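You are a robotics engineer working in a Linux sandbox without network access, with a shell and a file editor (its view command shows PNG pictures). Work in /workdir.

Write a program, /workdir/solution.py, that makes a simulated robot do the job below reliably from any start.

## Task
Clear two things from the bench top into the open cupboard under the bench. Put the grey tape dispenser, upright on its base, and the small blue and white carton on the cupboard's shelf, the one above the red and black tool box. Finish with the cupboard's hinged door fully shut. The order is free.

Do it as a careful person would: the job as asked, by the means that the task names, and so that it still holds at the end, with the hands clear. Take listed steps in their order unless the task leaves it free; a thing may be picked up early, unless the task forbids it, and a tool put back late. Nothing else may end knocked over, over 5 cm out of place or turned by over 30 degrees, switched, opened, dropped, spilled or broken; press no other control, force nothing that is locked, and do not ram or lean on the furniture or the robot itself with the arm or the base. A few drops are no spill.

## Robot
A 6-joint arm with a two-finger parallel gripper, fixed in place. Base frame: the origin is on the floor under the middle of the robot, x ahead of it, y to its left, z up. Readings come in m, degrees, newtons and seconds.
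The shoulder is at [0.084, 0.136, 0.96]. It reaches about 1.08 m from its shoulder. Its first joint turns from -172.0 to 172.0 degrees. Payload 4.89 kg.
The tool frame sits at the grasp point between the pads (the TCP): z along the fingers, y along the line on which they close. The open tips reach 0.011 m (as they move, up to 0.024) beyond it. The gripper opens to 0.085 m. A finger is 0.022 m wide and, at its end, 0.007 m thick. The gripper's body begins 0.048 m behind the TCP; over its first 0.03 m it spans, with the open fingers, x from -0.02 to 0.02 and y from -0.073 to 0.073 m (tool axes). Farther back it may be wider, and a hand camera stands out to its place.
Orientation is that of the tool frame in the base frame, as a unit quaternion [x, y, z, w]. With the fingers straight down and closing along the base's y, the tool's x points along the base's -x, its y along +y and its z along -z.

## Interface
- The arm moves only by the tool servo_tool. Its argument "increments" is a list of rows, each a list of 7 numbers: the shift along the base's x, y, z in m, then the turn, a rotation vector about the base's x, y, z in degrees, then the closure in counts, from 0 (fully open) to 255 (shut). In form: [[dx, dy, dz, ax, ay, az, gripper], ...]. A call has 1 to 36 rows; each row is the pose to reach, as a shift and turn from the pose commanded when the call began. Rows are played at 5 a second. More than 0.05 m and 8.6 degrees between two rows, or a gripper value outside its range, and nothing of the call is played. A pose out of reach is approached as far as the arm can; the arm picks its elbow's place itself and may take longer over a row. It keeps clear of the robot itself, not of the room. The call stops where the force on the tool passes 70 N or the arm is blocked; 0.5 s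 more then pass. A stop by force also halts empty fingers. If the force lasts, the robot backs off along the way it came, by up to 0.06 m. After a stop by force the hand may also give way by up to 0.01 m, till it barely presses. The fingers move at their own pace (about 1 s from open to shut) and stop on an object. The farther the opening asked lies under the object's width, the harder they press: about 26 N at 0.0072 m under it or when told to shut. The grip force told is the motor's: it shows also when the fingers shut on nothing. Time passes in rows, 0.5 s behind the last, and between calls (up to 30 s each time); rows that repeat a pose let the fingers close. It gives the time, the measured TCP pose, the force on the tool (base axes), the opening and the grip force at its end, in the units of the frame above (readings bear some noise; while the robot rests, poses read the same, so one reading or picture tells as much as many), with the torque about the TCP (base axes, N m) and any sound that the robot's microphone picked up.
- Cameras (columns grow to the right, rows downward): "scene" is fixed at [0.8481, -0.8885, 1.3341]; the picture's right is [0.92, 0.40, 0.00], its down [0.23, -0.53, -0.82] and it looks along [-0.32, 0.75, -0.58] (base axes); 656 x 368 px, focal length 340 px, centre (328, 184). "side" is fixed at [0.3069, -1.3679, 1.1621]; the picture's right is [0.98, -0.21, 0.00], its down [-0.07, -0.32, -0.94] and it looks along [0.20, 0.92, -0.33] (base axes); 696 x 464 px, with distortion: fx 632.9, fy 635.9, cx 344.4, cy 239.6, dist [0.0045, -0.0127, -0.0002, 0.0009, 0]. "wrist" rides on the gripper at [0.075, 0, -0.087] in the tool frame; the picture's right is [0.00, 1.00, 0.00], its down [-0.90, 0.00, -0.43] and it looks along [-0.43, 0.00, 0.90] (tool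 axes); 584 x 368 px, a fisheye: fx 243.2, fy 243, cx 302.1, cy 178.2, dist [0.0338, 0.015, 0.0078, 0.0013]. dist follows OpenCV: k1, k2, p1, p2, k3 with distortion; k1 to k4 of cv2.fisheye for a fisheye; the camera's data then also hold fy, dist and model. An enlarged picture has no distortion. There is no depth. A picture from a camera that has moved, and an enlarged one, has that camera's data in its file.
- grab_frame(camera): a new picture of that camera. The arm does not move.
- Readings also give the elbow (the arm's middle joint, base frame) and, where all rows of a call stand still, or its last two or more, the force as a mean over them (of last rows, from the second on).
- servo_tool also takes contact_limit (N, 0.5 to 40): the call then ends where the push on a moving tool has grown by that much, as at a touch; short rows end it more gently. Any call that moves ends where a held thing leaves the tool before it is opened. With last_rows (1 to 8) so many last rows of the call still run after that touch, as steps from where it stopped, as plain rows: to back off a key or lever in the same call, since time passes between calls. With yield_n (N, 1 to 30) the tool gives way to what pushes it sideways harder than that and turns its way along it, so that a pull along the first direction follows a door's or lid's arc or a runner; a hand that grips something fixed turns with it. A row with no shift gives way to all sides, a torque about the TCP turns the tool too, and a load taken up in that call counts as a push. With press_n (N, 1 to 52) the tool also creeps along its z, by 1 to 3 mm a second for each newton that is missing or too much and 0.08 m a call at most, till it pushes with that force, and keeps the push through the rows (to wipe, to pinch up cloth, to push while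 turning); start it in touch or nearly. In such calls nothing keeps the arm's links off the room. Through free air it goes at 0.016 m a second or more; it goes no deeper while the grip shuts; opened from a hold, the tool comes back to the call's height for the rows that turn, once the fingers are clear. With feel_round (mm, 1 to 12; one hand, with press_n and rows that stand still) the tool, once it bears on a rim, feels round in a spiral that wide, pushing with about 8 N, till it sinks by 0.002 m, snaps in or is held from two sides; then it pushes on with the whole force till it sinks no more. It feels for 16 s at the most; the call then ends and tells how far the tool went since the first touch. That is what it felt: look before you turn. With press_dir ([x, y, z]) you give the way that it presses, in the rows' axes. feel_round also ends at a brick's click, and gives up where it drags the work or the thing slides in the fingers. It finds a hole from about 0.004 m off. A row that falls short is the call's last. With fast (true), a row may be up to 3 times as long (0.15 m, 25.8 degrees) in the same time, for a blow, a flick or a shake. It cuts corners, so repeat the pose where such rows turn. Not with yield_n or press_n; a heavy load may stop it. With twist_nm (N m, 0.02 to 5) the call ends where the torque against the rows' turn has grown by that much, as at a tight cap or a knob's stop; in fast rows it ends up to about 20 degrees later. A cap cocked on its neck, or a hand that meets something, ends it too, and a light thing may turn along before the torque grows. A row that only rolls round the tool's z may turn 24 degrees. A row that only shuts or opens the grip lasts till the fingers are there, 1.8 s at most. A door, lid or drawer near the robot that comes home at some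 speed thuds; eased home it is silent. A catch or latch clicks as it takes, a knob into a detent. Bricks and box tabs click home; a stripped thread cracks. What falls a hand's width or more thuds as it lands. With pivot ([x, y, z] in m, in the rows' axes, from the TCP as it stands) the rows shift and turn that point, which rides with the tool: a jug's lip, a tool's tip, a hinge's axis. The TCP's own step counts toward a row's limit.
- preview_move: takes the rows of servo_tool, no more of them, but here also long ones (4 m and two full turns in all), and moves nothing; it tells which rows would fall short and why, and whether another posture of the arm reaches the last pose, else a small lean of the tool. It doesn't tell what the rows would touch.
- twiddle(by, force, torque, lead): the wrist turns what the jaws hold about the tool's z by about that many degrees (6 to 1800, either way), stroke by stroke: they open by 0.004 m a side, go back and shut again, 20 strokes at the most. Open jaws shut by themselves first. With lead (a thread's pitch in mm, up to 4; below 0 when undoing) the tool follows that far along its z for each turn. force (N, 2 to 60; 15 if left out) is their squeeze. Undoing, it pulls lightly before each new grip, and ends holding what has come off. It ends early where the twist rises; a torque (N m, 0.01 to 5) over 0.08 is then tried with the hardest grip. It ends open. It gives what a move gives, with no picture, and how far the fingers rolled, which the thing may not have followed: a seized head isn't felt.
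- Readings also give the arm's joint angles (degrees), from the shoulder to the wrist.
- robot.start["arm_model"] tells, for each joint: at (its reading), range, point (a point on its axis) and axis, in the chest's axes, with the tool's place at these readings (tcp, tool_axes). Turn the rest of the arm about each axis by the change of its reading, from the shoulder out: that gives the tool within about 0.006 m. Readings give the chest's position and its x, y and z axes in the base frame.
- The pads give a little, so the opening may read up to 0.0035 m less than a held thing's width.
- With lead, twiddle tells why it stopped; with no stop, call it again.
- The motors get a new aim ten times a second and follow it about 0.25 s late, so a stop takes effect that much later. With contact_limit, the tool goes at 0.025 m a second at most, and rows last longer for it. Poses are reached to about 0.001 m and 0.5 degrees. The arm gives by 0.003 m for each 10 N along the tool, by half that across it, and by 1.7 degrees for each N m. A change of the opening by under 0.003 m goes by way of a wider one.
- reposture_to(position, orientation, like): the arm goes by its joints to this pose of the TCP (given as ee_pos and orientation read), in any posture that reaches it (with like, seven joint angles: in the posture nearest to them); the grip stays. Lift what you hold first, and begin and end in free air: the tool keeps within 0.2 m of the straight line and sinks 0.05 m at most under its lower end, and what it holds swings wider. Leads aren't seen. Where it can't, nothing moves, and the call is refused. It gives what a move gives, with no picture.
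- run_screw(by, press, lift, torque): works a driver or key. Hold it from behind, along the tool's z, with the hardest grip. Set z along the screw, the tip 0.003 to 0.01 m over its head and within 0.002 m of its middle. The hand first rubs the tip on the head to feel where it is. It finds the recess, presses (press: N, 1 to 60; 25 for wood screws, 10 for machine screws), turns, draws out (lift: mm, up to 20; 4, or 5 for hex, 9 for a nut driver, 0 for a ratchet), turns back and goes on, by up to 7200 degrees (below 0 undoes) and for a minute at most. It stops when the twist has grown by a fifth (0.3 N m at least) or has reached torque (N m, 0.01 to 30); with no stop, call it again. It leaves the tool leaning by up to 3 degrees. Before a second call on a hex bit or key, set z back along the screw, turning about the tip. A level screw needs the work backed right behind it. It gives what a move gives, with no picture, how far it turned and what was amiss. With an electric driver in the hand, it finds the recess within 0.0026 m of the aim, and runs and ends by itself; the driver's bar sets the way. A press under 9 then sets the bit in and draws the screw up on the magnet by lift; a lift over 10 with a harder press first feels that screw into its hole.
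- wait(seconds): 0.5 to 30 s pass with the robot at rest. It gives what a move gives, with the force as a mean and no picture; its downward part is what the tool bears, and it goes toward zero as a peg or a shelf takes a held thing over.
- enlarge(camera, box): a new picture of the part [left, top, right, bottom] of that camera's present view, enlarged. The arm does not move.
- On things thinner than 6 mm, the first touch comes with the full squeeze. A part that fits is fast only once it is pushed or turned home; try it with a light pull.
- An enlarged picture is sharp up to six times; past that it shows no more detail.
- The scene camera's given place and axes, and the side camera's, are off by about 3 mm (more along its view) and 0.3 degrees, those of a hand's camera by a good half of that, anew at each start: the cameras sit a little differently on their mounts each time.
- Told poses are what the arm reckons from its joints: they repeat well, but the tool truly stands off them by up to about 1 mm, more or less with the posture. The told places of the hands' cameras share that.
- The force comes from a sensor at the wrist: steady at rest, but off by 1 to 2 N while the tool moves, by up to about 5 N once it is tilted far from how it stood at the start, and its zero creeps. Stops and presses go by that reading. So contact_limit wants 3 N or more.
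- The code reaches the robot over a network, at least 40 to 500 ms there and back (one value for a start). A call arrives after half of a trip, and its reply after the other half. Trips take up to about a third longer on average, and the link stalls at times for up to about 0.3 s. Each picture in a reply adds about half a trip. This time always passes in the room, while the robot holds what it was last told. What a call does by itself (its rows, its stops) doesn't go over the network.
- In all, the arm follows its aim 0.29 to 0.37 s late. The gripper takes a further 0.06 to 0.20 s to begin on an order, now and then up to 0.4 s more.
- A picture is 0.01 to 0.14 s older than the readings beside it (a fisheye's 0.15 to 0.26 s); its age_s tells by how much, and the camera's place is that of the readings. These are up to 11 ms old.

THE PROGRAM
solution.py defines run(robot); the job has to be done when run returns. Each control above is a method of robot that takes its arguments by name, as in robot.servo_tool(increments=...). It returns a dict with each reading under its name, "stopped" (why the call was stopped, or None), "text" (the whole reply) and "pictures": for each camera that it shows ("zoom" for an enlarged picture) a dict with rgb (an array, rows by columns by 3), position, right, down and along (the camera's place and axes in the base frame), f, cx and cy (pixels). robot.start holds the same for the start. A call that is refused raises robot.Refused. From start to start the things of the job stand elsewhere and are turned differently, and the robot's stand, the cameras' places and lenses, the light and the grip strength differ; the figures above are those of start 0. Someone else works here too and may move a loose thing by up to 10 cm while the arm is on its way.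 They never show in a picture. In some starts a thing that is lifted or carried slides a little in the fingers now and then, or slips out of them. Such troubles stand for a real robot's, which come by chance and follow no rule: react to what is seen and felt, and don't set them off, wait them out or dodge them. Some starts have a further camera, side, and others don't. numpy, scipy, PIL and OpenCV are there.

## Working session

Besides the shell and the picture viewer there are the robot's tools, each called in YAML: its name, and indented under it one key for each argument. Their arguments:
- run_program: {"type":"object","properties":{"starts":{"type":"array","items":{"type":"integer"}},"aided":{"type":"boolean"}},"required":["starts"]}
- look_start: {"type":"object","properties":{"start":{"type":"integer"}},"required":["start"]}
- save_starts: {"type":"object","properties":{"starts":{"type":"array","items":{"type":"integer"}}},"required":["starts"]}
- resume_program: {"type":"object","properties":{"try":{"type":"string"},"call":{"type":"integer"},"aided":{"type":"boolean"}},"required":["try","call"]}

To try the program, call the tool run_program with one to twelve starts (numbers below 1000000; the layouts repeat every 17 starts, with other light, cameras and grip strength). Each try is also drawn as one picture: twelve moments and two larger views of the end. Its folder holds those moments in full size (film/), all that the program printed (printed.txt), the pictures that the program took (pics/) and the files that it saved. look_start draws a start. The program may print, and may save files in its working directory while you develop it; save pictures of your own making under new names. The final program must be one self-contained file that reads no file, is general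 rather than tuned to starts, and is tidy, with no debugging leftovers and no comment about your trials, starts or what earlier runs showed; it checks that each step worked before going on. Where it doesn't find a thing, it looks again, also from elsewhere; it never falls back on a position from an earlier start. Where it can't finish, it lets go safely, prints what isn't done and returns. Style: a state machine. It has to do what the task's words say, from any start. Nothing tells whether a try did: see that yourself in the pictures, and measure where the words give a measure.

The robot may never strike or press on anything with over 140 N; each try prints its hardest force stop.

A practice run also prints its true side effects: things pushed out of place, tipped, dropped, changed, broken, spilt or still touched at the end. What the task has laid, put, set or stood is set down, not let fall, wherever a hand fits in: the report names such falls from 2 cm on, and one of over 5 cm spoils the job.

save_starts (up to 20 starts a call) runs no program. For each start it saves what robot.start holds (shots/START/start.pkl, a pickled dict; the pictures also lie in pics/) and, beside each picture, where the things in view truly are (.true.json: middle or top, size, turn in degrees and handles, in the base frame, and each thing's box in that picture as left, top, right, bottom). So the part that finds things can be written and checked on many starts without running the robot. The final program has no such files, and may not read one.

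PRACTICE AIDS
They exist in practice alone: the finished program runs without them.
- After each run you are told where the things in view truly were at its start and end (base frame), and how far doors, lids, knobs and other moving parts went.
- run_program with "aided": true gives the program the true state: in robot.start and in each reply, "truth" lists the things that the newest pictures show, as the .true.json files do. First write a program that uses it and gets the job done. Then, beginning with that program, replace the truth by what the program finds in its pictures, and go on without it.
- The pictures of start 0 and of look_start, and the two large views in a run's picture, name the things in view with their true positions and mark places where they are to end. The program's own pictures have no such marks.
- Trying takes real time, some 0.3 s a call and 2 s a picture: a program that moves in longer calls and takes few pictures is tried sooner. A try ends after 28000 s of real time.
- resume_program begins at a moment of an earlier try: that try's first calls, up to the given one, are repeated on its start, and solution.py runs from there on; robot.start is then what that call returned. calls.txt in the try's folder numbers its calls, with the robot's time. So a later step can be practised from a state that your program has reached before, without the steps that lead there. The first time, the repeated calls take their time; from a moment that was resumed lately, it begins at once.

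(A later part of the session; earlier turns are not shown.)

View /workdir/runs/024_start206/film.png

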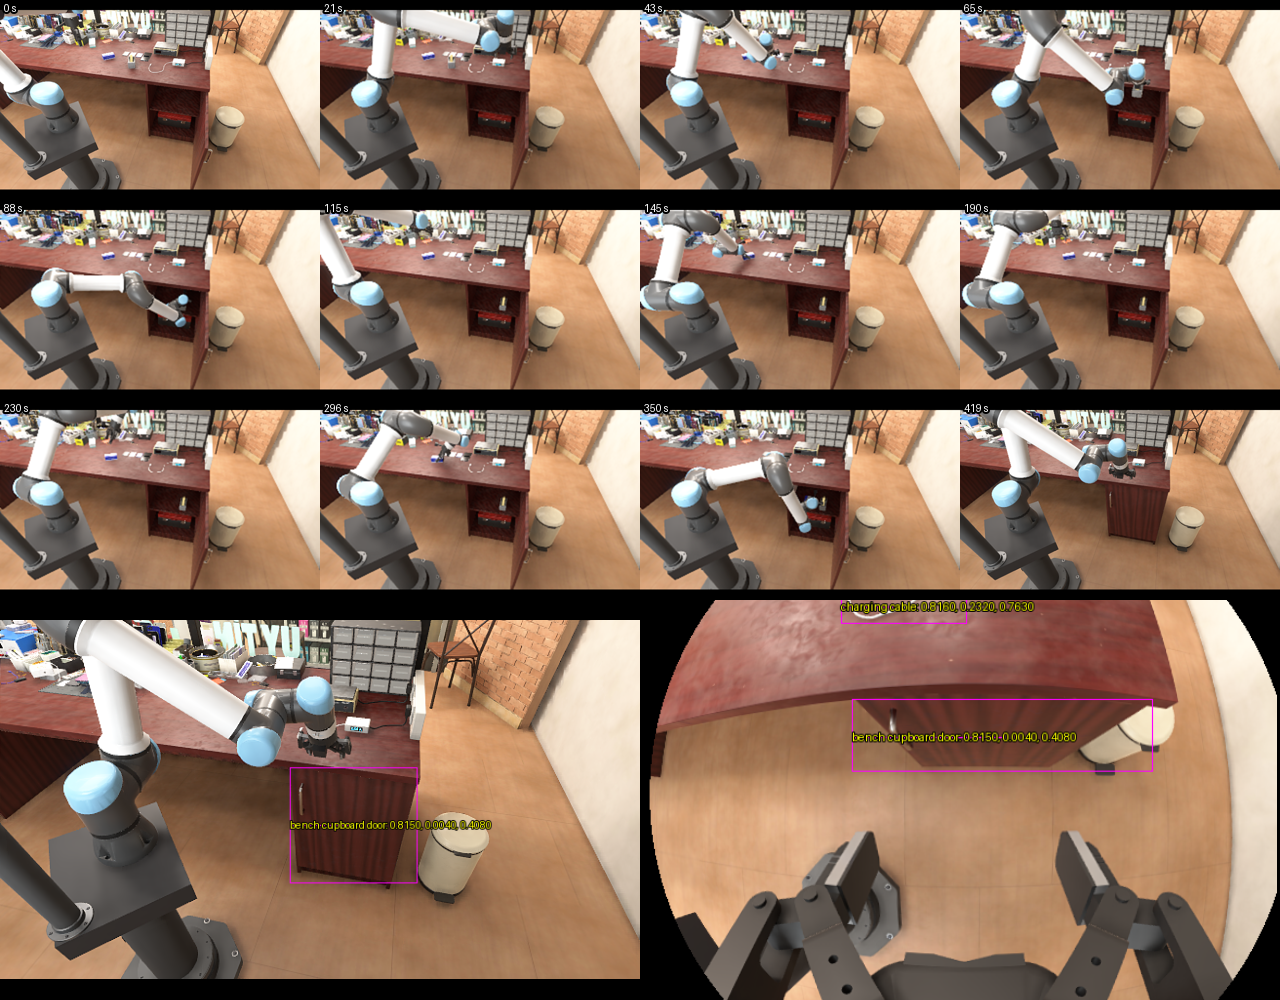

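run_program:
  starts: [212,213,214,215,216,3301,61234,88001,250250,424242,654321,909090]

```text
start 212: the program ran to its end; ended at 336 s after 115 calls; force stops 0; side effects: none; picture: runs/025_start212/film.png
truly, at the start (base frame, m): tape dispenser middle [0.523, 0.512, 0.796], turned -97.0 degrees; bench cupboard shelf top [0.93, 0.187, 0.408], turned -45.0 degrees; spare parts carton middle [0.351, 0.598, 0.777], turned -173.0 degrees; bench cupboard door middle [0.767, -0.302, 0.408], turned to 90.0 degrees (shut 0.0, open 110.0); charging cable middle [0.781, 0.267, 0.763]
truly, at the end (base frame, m): tape dispenser middle [0.94, 0.093, 0.444], turned -135.0 degrees; spare parts carton middle [0.833, 0.198, 0.425], turned -135.0 degrees; bench cupboard door middle [0.78, 0.039, 0.408], turned to -0.0 degrees (shut 0.0, open 110.0); charging cable middle [0.781, 0.267, 0.763]
truly, parts that move: bench cupboard door turns from 0 (shut) to 110 (open) degrees: 90 at the start, -0 to 90 on the way, -0 at the end; warming plate key slides from 0 (shut) to 2 (open) mm: -0 at the start, -0 to -0 on the way, -0 at the end; right tool box catch turns from 0 (shut) to 100 (open) degrees: 0 at the start, 0 to 0 on the way, 0 at the end; tool box lid turns from 0 (shut) to 105 (open) degrees: -0 at the start, -0 to -0 on the way, -0 at the end; left tool box catch turns from 0 (shut) to 100 (open) degrees: 0 at the start, 0 to 0 on the way, 0 at the end; pedal bin lid turns from 0 (shut) to 94 (open) degrees: -0 at the start, -0 to -0 on the way, -0 at the end
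CARRY_TO_EDGE: the carton slipped
Done.

start 213: the program ran to its end; ended at 250 s after 98 calls; force stops 0; side effects: none; picture: runs/025_start213/film.png
truly, at the start (base frame, m): tape dispenser middle [0.257, 0.572, 0.796], turned -57.0 degrees; bench cupboard shelf top [0.575, 0.74, 0.408], turned 0.0 degrees; spare parts carton middle [0.124, 0.627, 0.777], turned -3.0 degrees; bench cupboard door middle [0.806, 0.279, 0.408], turned to 90.0 degrees (shut 0.0, open 110.0)
truly, at the end (base frame, m): tape dispenser middle [0.648, 0.678, 0.444], turned -90.0 degrees; spare parts carton middle [0.499, 0.677, 0.425], turned -90.0 degrees; bench cupboard door middle [0.574, 0.529, 0.408], turned to -0.0 degrees (shut 0.0, open 110.0); charging cable middle [0.413, 0.691, 0.763]
truly, parts that move: bench cupboard door turns from 0 (shut) to 110 (open) degrees: 90 at the start, -0 to 90 on the way, -0 at the end; warming plate key slides from 0 (shut) to 2 (open) mm: -0 at the start, -0 to -0 on the way, -0 at the end; tool box lid turns from 0 (shut) to 105 (open) degrees: -0 at the start, -0 to -0 on the way, -0 at the end; pedal bin lid turns from 0 (shut) to 94 (open) degrees: -0 at the start, -0 to -0 on the way, -0 at the end
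Done.

start 214: the program ran to its end; ended at 252 s after 94 calls; force stops 0; side effects: none; picture: runs/025_start214/film.png
truly, at the start (base frame, m): tape dispenser middle [0.183, 0.514, 0.796], turned 79.0 degrees; bench cupboard shelf top [0.525, 0.69, 0.408], turned 0.0 degrees; spare parts carton middle [0.079, 0.669, 0.777], turned -66.0 degrees; bench cupboard door middle [0.756, 0.229, 0.408], turned to 90.0 degrees (shut 0.0, open 110.0)
truly, at the end (base frame, m): tape dispenser middle [0.599, 0.627, 0.444], turned -89.0 degrees; bench cupboard shelf top [0.525, 0.69, 0.408], turned 0.0 degrees; spare parts carton middle [0.45, 0.626, 0.425], turned -90.0 degrees; bench cupboard door middle [0.524, 0.479, 0.408], turned to -0.0 degrees (shut 0.0, open 110.0); charging cable middle [0.363, 0.641, 0.763]
truly, parts that move: bench cupboard door turns from 0 (shut) to 110 (open) degrees: 90 at the start, -0 to 90 on the way, -0 at the end; warming plate key slides from 0 (shut) to 2 (open) mm: -0 at the start, -0 to -0 on the way, -0 at the end; right tool box catch turns from 0 (shut) to 100 (open) degrees: 0 at the start, 0 to 0 on the way, 0 at the end; tool box lid turns from 0 (shut) to 105 (open) degrees: -0 at the start, -0 to -0 on the way, -0 at the end; left tool box catch turns from 0 (shut) to 100 (open) degrees: 0 at the start, 0 to 0 on the way, 0 at the end; pedal bin lid turns from 0 (shut) to 94 (open) degrees: -0 at the start, -0 to -0 on the way, -0 at the end
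Done.

start 215: the program ran to its end; ended at 308 s after 99 calls; force stops 0; side effects: none; picture: runs/025_start215/film.png
truly, at the start (base frame, m): tape dispenser middle [0.397, 0.362, 0.796], turned 129.0 degrees; bench cupboard shelf top [0.824, 0.152, 0.408], turned -45.0 degrees; spare parts carton middle [0.404, 0.638, 0.777], turned -145.0 degrees; bench cupboard door middle [0.661, -0.337, 0.408], turned to 90.0 degrees (shut 0.0, open 110.0); charging cable middle [0.675, 0.232, 0.763]; charging plug middle [0.639, 0.313, 0.763], turned -45.0 degrees; bench charger middle [0.849, 0.198, 0.777], turned -45.0 degrees; phone with a flat battery middle [0.679, 0.453, 0.764], turned 135.0 degrees; spare battery middle [0.64, 0.513, 0.763], turned -45.0 degrees; warming plate key middle [0.884, 0.332, 0.788], slid to -0.0 (shut 0.0, open 0.002)
truly, at the end (base frame, m): tape dispenser middle [0.83, 0.057, 0.444], turned -136.0 degrees; spare parts carton middle [0.723, 0.163, 0.425], turned -135.0 degrees; bench cupboard door middle [0.674, 0.003, 0.408], turned to -0.0 degrees (shut 0.0, open 110.0); charging cable middle [0.675, 0.232, 0.763]
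truly, parts that move: bench cupboard door turns from 0 (shut) to 110 (open) degrees: 90 at the start, -0 to 90 on the way, -0 at the end; warming plate key slides from 0 (shut) to 2 (open) mm: -0 at the start, -0 to -0 on the way, -0 at the end; tool box lid turns from 0 (shut) to 105 (open) degrees: -0 at the start, -0 to -0 on the way, -0 at the end; left tool box catch turns from 0 (shut) to 100 (open) degrees: 0 at the start, 0 to 0 on the way, 0 at the end; pedal bin lid turns from 0 (shut) to 94 (open) degrees: -0 at the start, -0 to -0 on the way, -0 at the end
Done.

start 216: the program ran to its end; ended at 301 s after 95 calls; force stops 0; side effects: none; picture: runs/025_start216/film.png
truly, at the start (base frame, m): tape dispenser middle [0.513, 0.332, 0.796], turned -35.0 degrees; spare parts carton middle [0.435, 0.48, 0.777], turned 93.0 degrees; bench cupboard door middle [0.697, -0.302, 0.408], turned to 90.0 degrees (shut 0.0, open 110.0); charging cable middle [0.71, 0.267, 0.763]; charging plug middle [0.674, 0.349, 0.763], turned -45.0 degrees
truly, at the end (base frame, m): tape dispenser middle [0.867, 0.093, 0.444], turned -134.0 degrees; spare parts carton middle [0.76, 0.198, 0.425], turned -135.0 degrees; bench cupboard door middle [0.709, 0.039, 0.408], turned to -0.0 degrees (shut 0.0, open 110.0); charging cable middle [0.71, 0.267, 0.763]
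truly, parts that move: bench cupboard door turns from 0 (shut) to 110 (open) degrees: 90 at the start, -0 to 90 on the way, -0 at the end; warming plate key slides from 0 (shut) to 2 (open) mm: -0 at the start, -0 to -0 on the way, -0 at the end; tool box lid turns from 0 (shut) to 105 (open) degrees: -0 at the start, -0 to -0 on the way, -0 at the end; pedal bin lid turns from 0 (shut) to 94 (open) degrees: -0 at the start, -0 to -0 on the way, -0 at the end
Done.

start 3301: the program ran to its end; ended at 331 s after 101 calls; force stops 0; side effects: none; picture: runs/025_start3301/film.png
truly, at the start (base frame, m): tape dispenser middle [0.623, 0.347, 0.796], turned 128.0 degrees; bench cupboard shelf top [0.894, 0.082, 0.408], turned -45.0 degrees; spare parts carton middle [0.302, 0.434, 0.777], turned 71.0 degrees; bench cupboard door middle [0.732, -0.408, 0.408], turned to 90.0 degrees (shut 0.0, open 110.0); charging plug middle [0.709, 0.243, 0.763], turned -45.0 degrees; spare battery middle [0.664, 0.488, 0.763], turned -45.0 degrees; spare battery middle [0.619, 0.534, 0.763], turned -45.0 degrees; spare battery middle [0.71, 0.442, 0.763], turned -45.0 degrees; phone with a flat battery middle [0.749, 0.382, 0.764], turned 135.0 degrees; charging cable middle [0.746, 0.162, 0.763]
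truly, at the end (base frame, m): tape dispenser middle [0.898, -0.008, 0.444], turned -134.0 degrees; bench cupboard shelf top [0.894, 0.082, 0.408], turned -45.0 degrees; spare parts carton middle [0.791, 0.098, 0.425], turned -135.0 degrees; bench cupboard door middle [0.745, -0.067, 0.408], turned to -0.0 degrees (shut 0.0, open 110.0); charging cable middle [0.746, 0.162, 0.763]
truly, parts that move: bench cupboard door turns from 0 (shut) to 110 (open) degrees: 90 at the start, -0 to 90 on the way, -0 at the end; warming plate key slides from 0 (shut) to 2 (open) mm: -0 at the start, -0 to -0 on the way, -0 at the end; right tool box catch turns from 0 (shut) to 100 (open) degrees: 0 at the start, 0 to 0 on the way, 0 at the end; tool box lid turns from 0 (shut) to 105 (open) degrees: -0 at the start, -0 to -0 on the way, -0 at the end; left tool box catch turns from 0 (shut) to 100 (open) degrees: 0 at the start, 0 to 0 on the way, 0 at the end; pedal bin lid turns from 0 (shut) to 94 (open) degrees: -0 at the start, -0 to -0 on the way, -0 at the end
Done.

start 61234: the program ran to its end; ended at 306 s after 118 calls; force stops 0; side effects: none; picture: runs/025_start61234/film.png
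truly, at the start (base frame, m): tape dispenser middle [0.651, 0.453, 0.796], turned 43.0 degrees; bench cupboard shelf top [0.93, 0.187, 0.408], turned -45.0 degrees; spare parts carton middle [0.459, 0.551, 0.777], turned -19.0 degrees; bench cupboard door middle [0.767, -0.302, 0.408], turned to 90.0 degrees (shut 0.0, open 110.0); charging cable middle [0.781, 0.267, 0.763]
truly, at the end (base frame, m): tape dispenser middle [0.938, 0.091, 0.444], turned 45.0 degrees; spare parts carton middle [0.832, 0.196, 0.425], turned -135.0 degrees; bench cupboard door middle [0.78, 0.039, 0.408], turned to -0.0 degrees (shut 0.0, open 110.0); charging cable middle [0.781, 0.267, 0.763]
truly, parts that move: bench cupboard door turns from 0 (shut) to 110 (open) degrees: 90 at the start, -0 to 90 on the way, -0 at the end; warming plate key slides from 0 (shut) to 2 (open) mm: -0 at the start, -0 to -0 on the way, -0 at the end; tool box lid turns from 0 (shut) to 105 (open) degrees: -0 at the start, -0 to -0 on the way, -0 at the end; left tool box catch turns from 0 (shut) to 100 (open) degrees: 0 at the start, 0 to 0 on the way, 0 at the end; pedal bin lid turns from 0 (shut) to 94 (open) degrees: -0 at the start, -0 to -0 on the way, -0 at the end
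LIFT: the tape dispenser slipped
APPROACH: the tape dispenser is not where it was
Done.

start 88001: the program ran to its end; ended at 264 s after 99 calls; force stops 0; side effects: none; picture: runs/025_start88001/film.png
truly, at the start (base frame, m): tape dispenser middle [0.257, 0.572, 0.796], turned -57.0 degrees; bench cupboard shelf top [0.575, 0.74, 0.408], turned 0.0 degrees; spare parts carton middle [0.124, 0.627, 0.777], turned -3.0 degrees; bench cupboard door middle [0.806, 0.279, 0.408], turned to 90.0 degrees (shut 0.0, open 110.0)
truly, at the end (base frame, m): tape dispenser middle [0.647, 0.68, 0.444], turned -90.0 degrees; bench cupboard shelf top [0.575, 0.74, 0.408], turned 0.0 degrees; spare parts carton middle [0.497, 0.676, 0.425], turned -90.0 degrees; bench cupboard door middle [0.574, 0.529, 0.408], turned to -0.0 degrees (shut 0.0, open 110.0); charging cable middle [0.413, 0.691, 0.763]
truly, parts that move: bench cupboard door turns from 0 (shut) to 110 (open) degrees: 90 at the start, -0 to 90 on the way, -0 at the end; warming plate key slides from 0 (shut) to 2 (open) mm: -0 at the start, -0 to -0 on the way, -0 at the end; right tool box catch turns from 0 (shut) to 100 (open) degrees: 0 at the start, 0 to 0 on the way, 0 at the end; tool box lid turns from 0 (shut) to 105 (open) degrees: -0 at the start, -0 to -0 on the way, -0 at the end; left tool box catch turns from 0 (shut) to 100 (open) degrees: 0 at the start, 0 to 0 on the way, 0 at the end; pedal bin lid turns from 0 (shut) to 94 (open) degrees: -0 at the start, -0 to -0 on the way, -0 at the end
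Done.

start 250250: the program ran to its end; ended at 342 s after 118 calls; force stops 0; side effects: none; picture: runs/025_start250250/film.png
truly, at the start (base frame, m): tape dispenser middle [0.183, 0.514, 0.796], turned 79.0 degrees; spare parts carton middle [0.079, 0.669, 0.777], turned -66.0 degrees; bench cupboard door middle [0.756, 0.229, 0.408], turned to 90.0 degrees (shut 0.0, open 110.0); charging cable middle [0.363, 0.641, 0.763]; charging plug middle [0.28, 0.673, 0.763], turned 0.0 degrees; bench charger middle [0.51, 0.74, 0.777], turned 0.0 degrees; phone with a flat battery middle [0.21, 0.8, 0.764], turned 180.0 degrees; warming plate key middle [0.44, 0.86, 0.788], slid to -0.0 (shut 0.0, open 0.002); spare battery middle [0.14, 0.815, 0.763], turned 0.0 degrees
truly, at the end (base frame, m): tape dispenser middle [0.597, 0.63, 0.444], turned -90.0 degrees; spare parts carton middle [0.447, 0.628, 0.425], turned -90.0 degrees; bench cupboard door middle [0.524, 0.479, 0.408], turned to -0.0 degrees (shut 0.0, open 110.0); charging cable middle [0.363, 0.641, 0.763]
truly, parts that move: bench cupboard door turns from 0 (shut) to 110 (open) degrees: 90 at the start, -0 to 90 on the way, -0 at the end; warming plate key slides from 0 (shut) to 2 (open) mm: -0 at the start, -0 to -0 on the way, -0 at the end; pedal bin lid turns from 0 (shut) to 94 (open) degrees: -0 at the start, -0 to -0 on the way, -0 at the end
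CARRY_TO_EDGE: the carton has slid in the fingers
Done.

start 424242: the program ran to its end; ended at 286 s after 97 calls; force stops 0; side effects: none; picture: runs/025_start424242/film.png
truly, at the start (base frame, m): tape dispenser middle [0.423, 0.358, 0.796], turned 128.0 degrees; bench cupboard shelf top [0.894, 0.152, 0.408], turned -45.0 degrees; spare parts carton middle [0.436, 0.538, 0.777], turned -22.0 degrees; bench cupboard door middle [0.732, -0.337, 0.408], turned to 90.0 degrees (shut 0.0, open 110.0)
truly, at the end (base frame, m): tape dispenser middle [0.901, 0.058, 0.444], turned -135.0 degrees; spare parts carton middle [0.795, 0.164, 0.425], turned -134.0 degrees; bench cupboard door middle [0.745, 0.003, 0.408], turned to -0.0 degrees (shut 0.0, open 110.0); charging cable middle [0.746, 0.232, 0.763]
truly, parts that move: bench cupboard door turns from 0 (shut) to 110 (open) degrees: 90 at the start, -0 to 90 on the way, -0 at the end; warming plate key slides from 0 (shut) to 2 (open) mm: -0 at the start, -0 to -0 on the way, -0 at the end; pedal bin lid turns from 0 (shut) to 94 (open) degrees: -0 at the start, -0 to -0 on the way, -0 at the end
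Done.

start 654321: the program ran to its end; ended at 332 s after 116 calls; force stops 0; side effects: none; picture: runs/025_start654321/film.png
truly, at the start (base frame, m): tape dispenser middle [0.523, 0.512, 0.796], turned -97.0 degrees; bench cupboard shelf top [0.93, 0.187, 0.408], turned -45.0 degrees; spare parts carton middle [0.351, 0.598, 0.777], turned -173.0 degrees; bench cupboard door middle [0.767, -0.302, 0.408], turned to 90.0 degrees (shut 0.0, open 110.0); charging cable middle [0.781, 0.267, 0.763]; charging plug middle [0.745, 0.349, 0.763], turned -45.0 degrees; bench charger middle [0.955, 0.233, 0.777], turned -45.0 degrees
truly, at the end (base frame, m): tape dispenser middle [0.933, 0.099, 0.444], turned -134.0 degrees; bench cupboard shelf top [0.93, 0.187, 0.408], turned -45.0 degrees; spare parts carton middle [0.823, 0.203, 0.425], turned -135.0 degrees; bench cupboard door middle [0.78, 0.039, 0.408], turned to -0.0 degrees (shut 0.0, open 110.0); charging cable middle [0.781, 0.267, 0.763]
truly, parts that move: bench cupboard door turns from 0 (shut) to 110 (open) degrees: 90 at the start, -0 to 90 on the way, -0 at the end; warming plate key slides from 0 (shut) to 2 (open) mm: -0 at the start, -0 to -0 on the way, -0 at the end; right tool box catch turns from 0 (shut) to 100 (open) degrees: 0 at the start, 0 to 0 on the way, 0 at the end; tool box lid turns from 0 (shut) to 105 (open) degrees: -0 at the start, -0 to -0 on the way, -0 at the end; left tool box catch turns from 0 (shut) to 100 (open) degrees: 0 at the start, 0 to 0 on the way, 0 at the end; pedal bin lid turns from 0 (shut) to 94 (open) degrees: -0 at the start, -0 to -0 on the way, -0 at the end
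CARRY_TO_EDGE: the carton slipped
Done.

start 909090: the program ran to its end; ended at 275 s after 94 calls; force stops 0; side effects: none; picture: runs/025_start909090/film.png
truly, at the start (base frame, m): tape dispenser middle [0.197, 0.649, 0.796], turned 102.0 degrees; bench cupboard shelf top [0.575, 0.74, 0.408], turned 0.0 degrees; spare parts carton middle [0.019, 0.719, 0.777], turned 33.0 degrees; bench cupboard door middle [0.806, 0.279, 0.408], turned to 90.0 degrees (shut 0.0, open 110.0); charging plug middle [0.33, 0.723, 0.763], turned 0.0 degrees; charging cable middle [0.413, 0.691, 0.763]
truly, at the end (base frame, m): tape dispenser middle [0.649, 0.664, 0.444], turned 90.0 degrees; bench cupboard shelf top [0.575, 0.74, 0.408], turned 0.0 degrees; spare parts carton middle [0.499, 0.675, 0.425], turned -90.0 degrees; bench cupboard door middle [0.574, 0.529, 0.408], turned to -0.0 degrees (shut 0.0, open 110.0); charging cable middle [0.413, 0.691, 0.763]
truly, parts that move: bench cupboard door turns from 0 (shut) to 110 (open) degrees: 90 at the start, -0 to 90 on the way, -0 at the end; warming plate key slides from 0 (shut) to 2 (open) mm: -0 at the start, -0 to -0 on the way, -0 at the end; right tool box catch turns from 0 (shut) to 100 (open) degrees: 0 at the start, 0 to 0 on the way, 0 at the end; tool box lid turns from 0 (shut) to 105 (open) degrees: -0 at the start, -0 to -0 on the way, -0 at the end; left tool box catch turns from 0 (shut) to 100 (open) degrees: 0 at the start, 0 to 0 on the way, 0 at the end; pedal bin lid turns from 0 (shut) to 94 (open) degrees: -0 at the start, -0 to -0 on the way, -0 at the end
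Done.
```

```bash
cd /workdir; cmp solution.py dev/sol.py && cmp solution.py runs/025_start61234/solution.py && echo same; grep -c . runs/02[45]_*/printed.txt | wc -l; echo slips; grep -l slipped runs/02[45]_*/printed.txt | wc -l; cat runs/02[45]_*/printed.txt | sort | uniq -c; grep -l "has slid" runs/02[45]_*/printed.txt; python3 -c "
from PIL import Image, ImageDraw
import glob
fs=sorted(glob.glob('runs/025_start61234/pics/*_wrist.png'))[4:13]
M=Image.new('RGB',(500*3,315*3))
for i,f in enumerate(fs):
    im=Image.open(f).convert('RGB').resize((500,315)); ImageDraw.Draw(im).text((4,4),f[-13:],fill='yellow'); M.paste(im,(500*(i%3),315*(i//3)))
M.save('pics/m61234.png')
"
```

```text
same
24
slips
8
      1 APPROACH: the tape dispenser is not where it was
      2 CARRY_TO_EDGE: the carton has slid in the fingers
      7 CARRY_TO_EDGE: the carton slipped
      2 CARRY_TO_EDGE: the tape dispenser has slid in the fingers
      1 CARRY_TO_EDGE: the tape dispenser slipped
     24 Done.
      3 LIFT: the tape dispenser slipped
runs/024_start202/printed.txt
runs/024_start205/printed.txt
runs/025_start250250/printed.txt
```

View /workdir/pics/m61234.png

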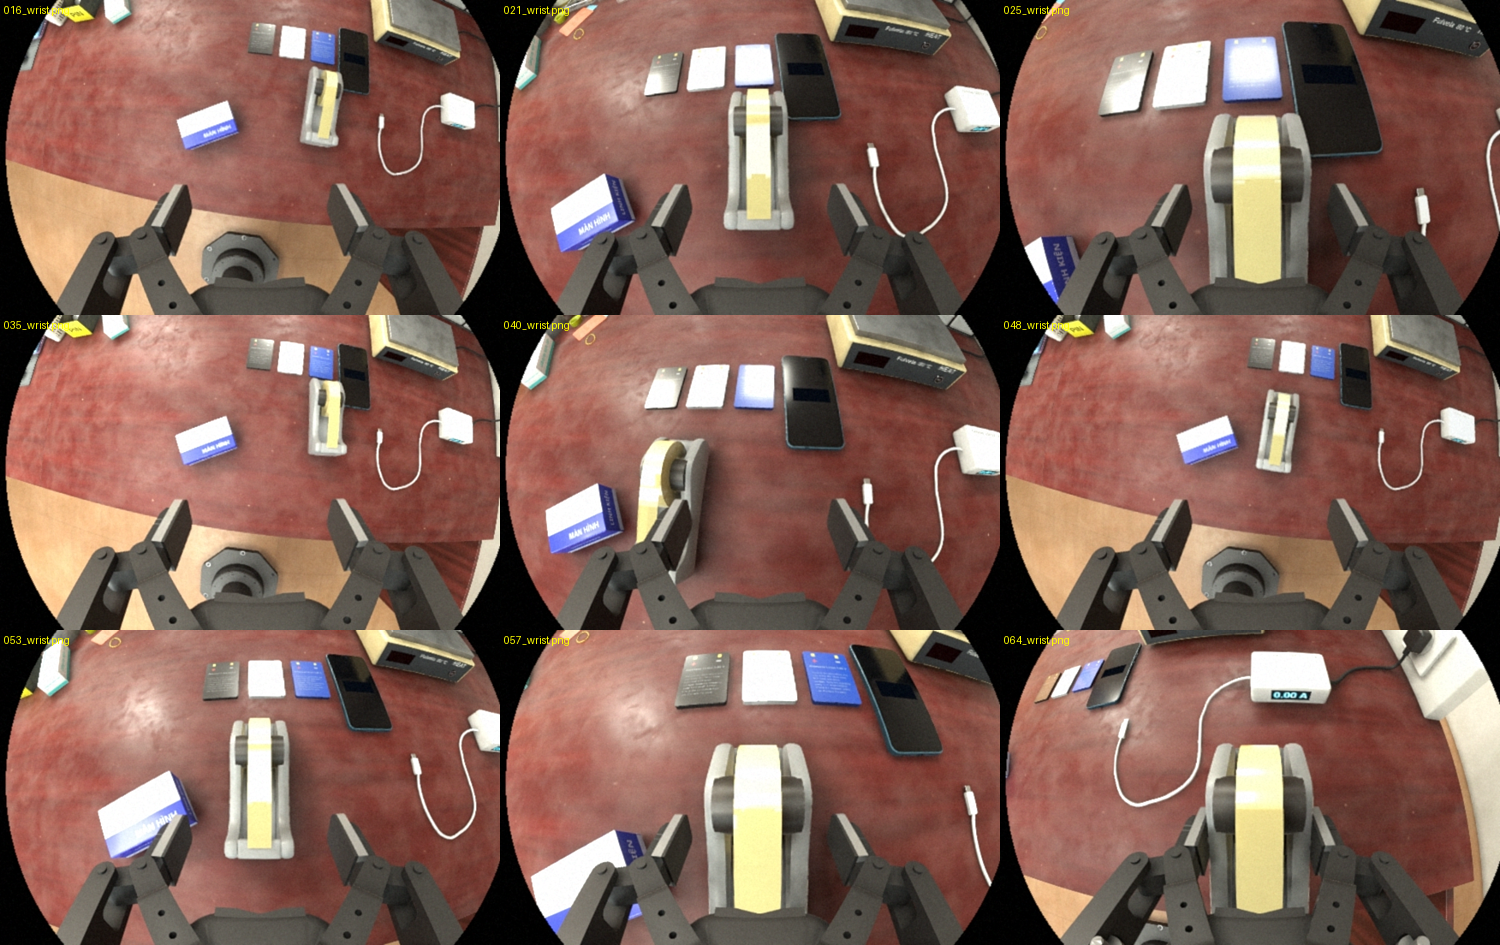

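```bash
cd /workdir; for d in runs/02[45]_*; do cmp -s solution.py $d/solution.py && echo same || echo "differs $d"; done | sort | uniq -c; python3 -c "import solution; print(callable(solution.run))"; grep -n -i "truth\|open(\|pickle\|practice\|debug" solution.py
```

```text
     24 same
True
```

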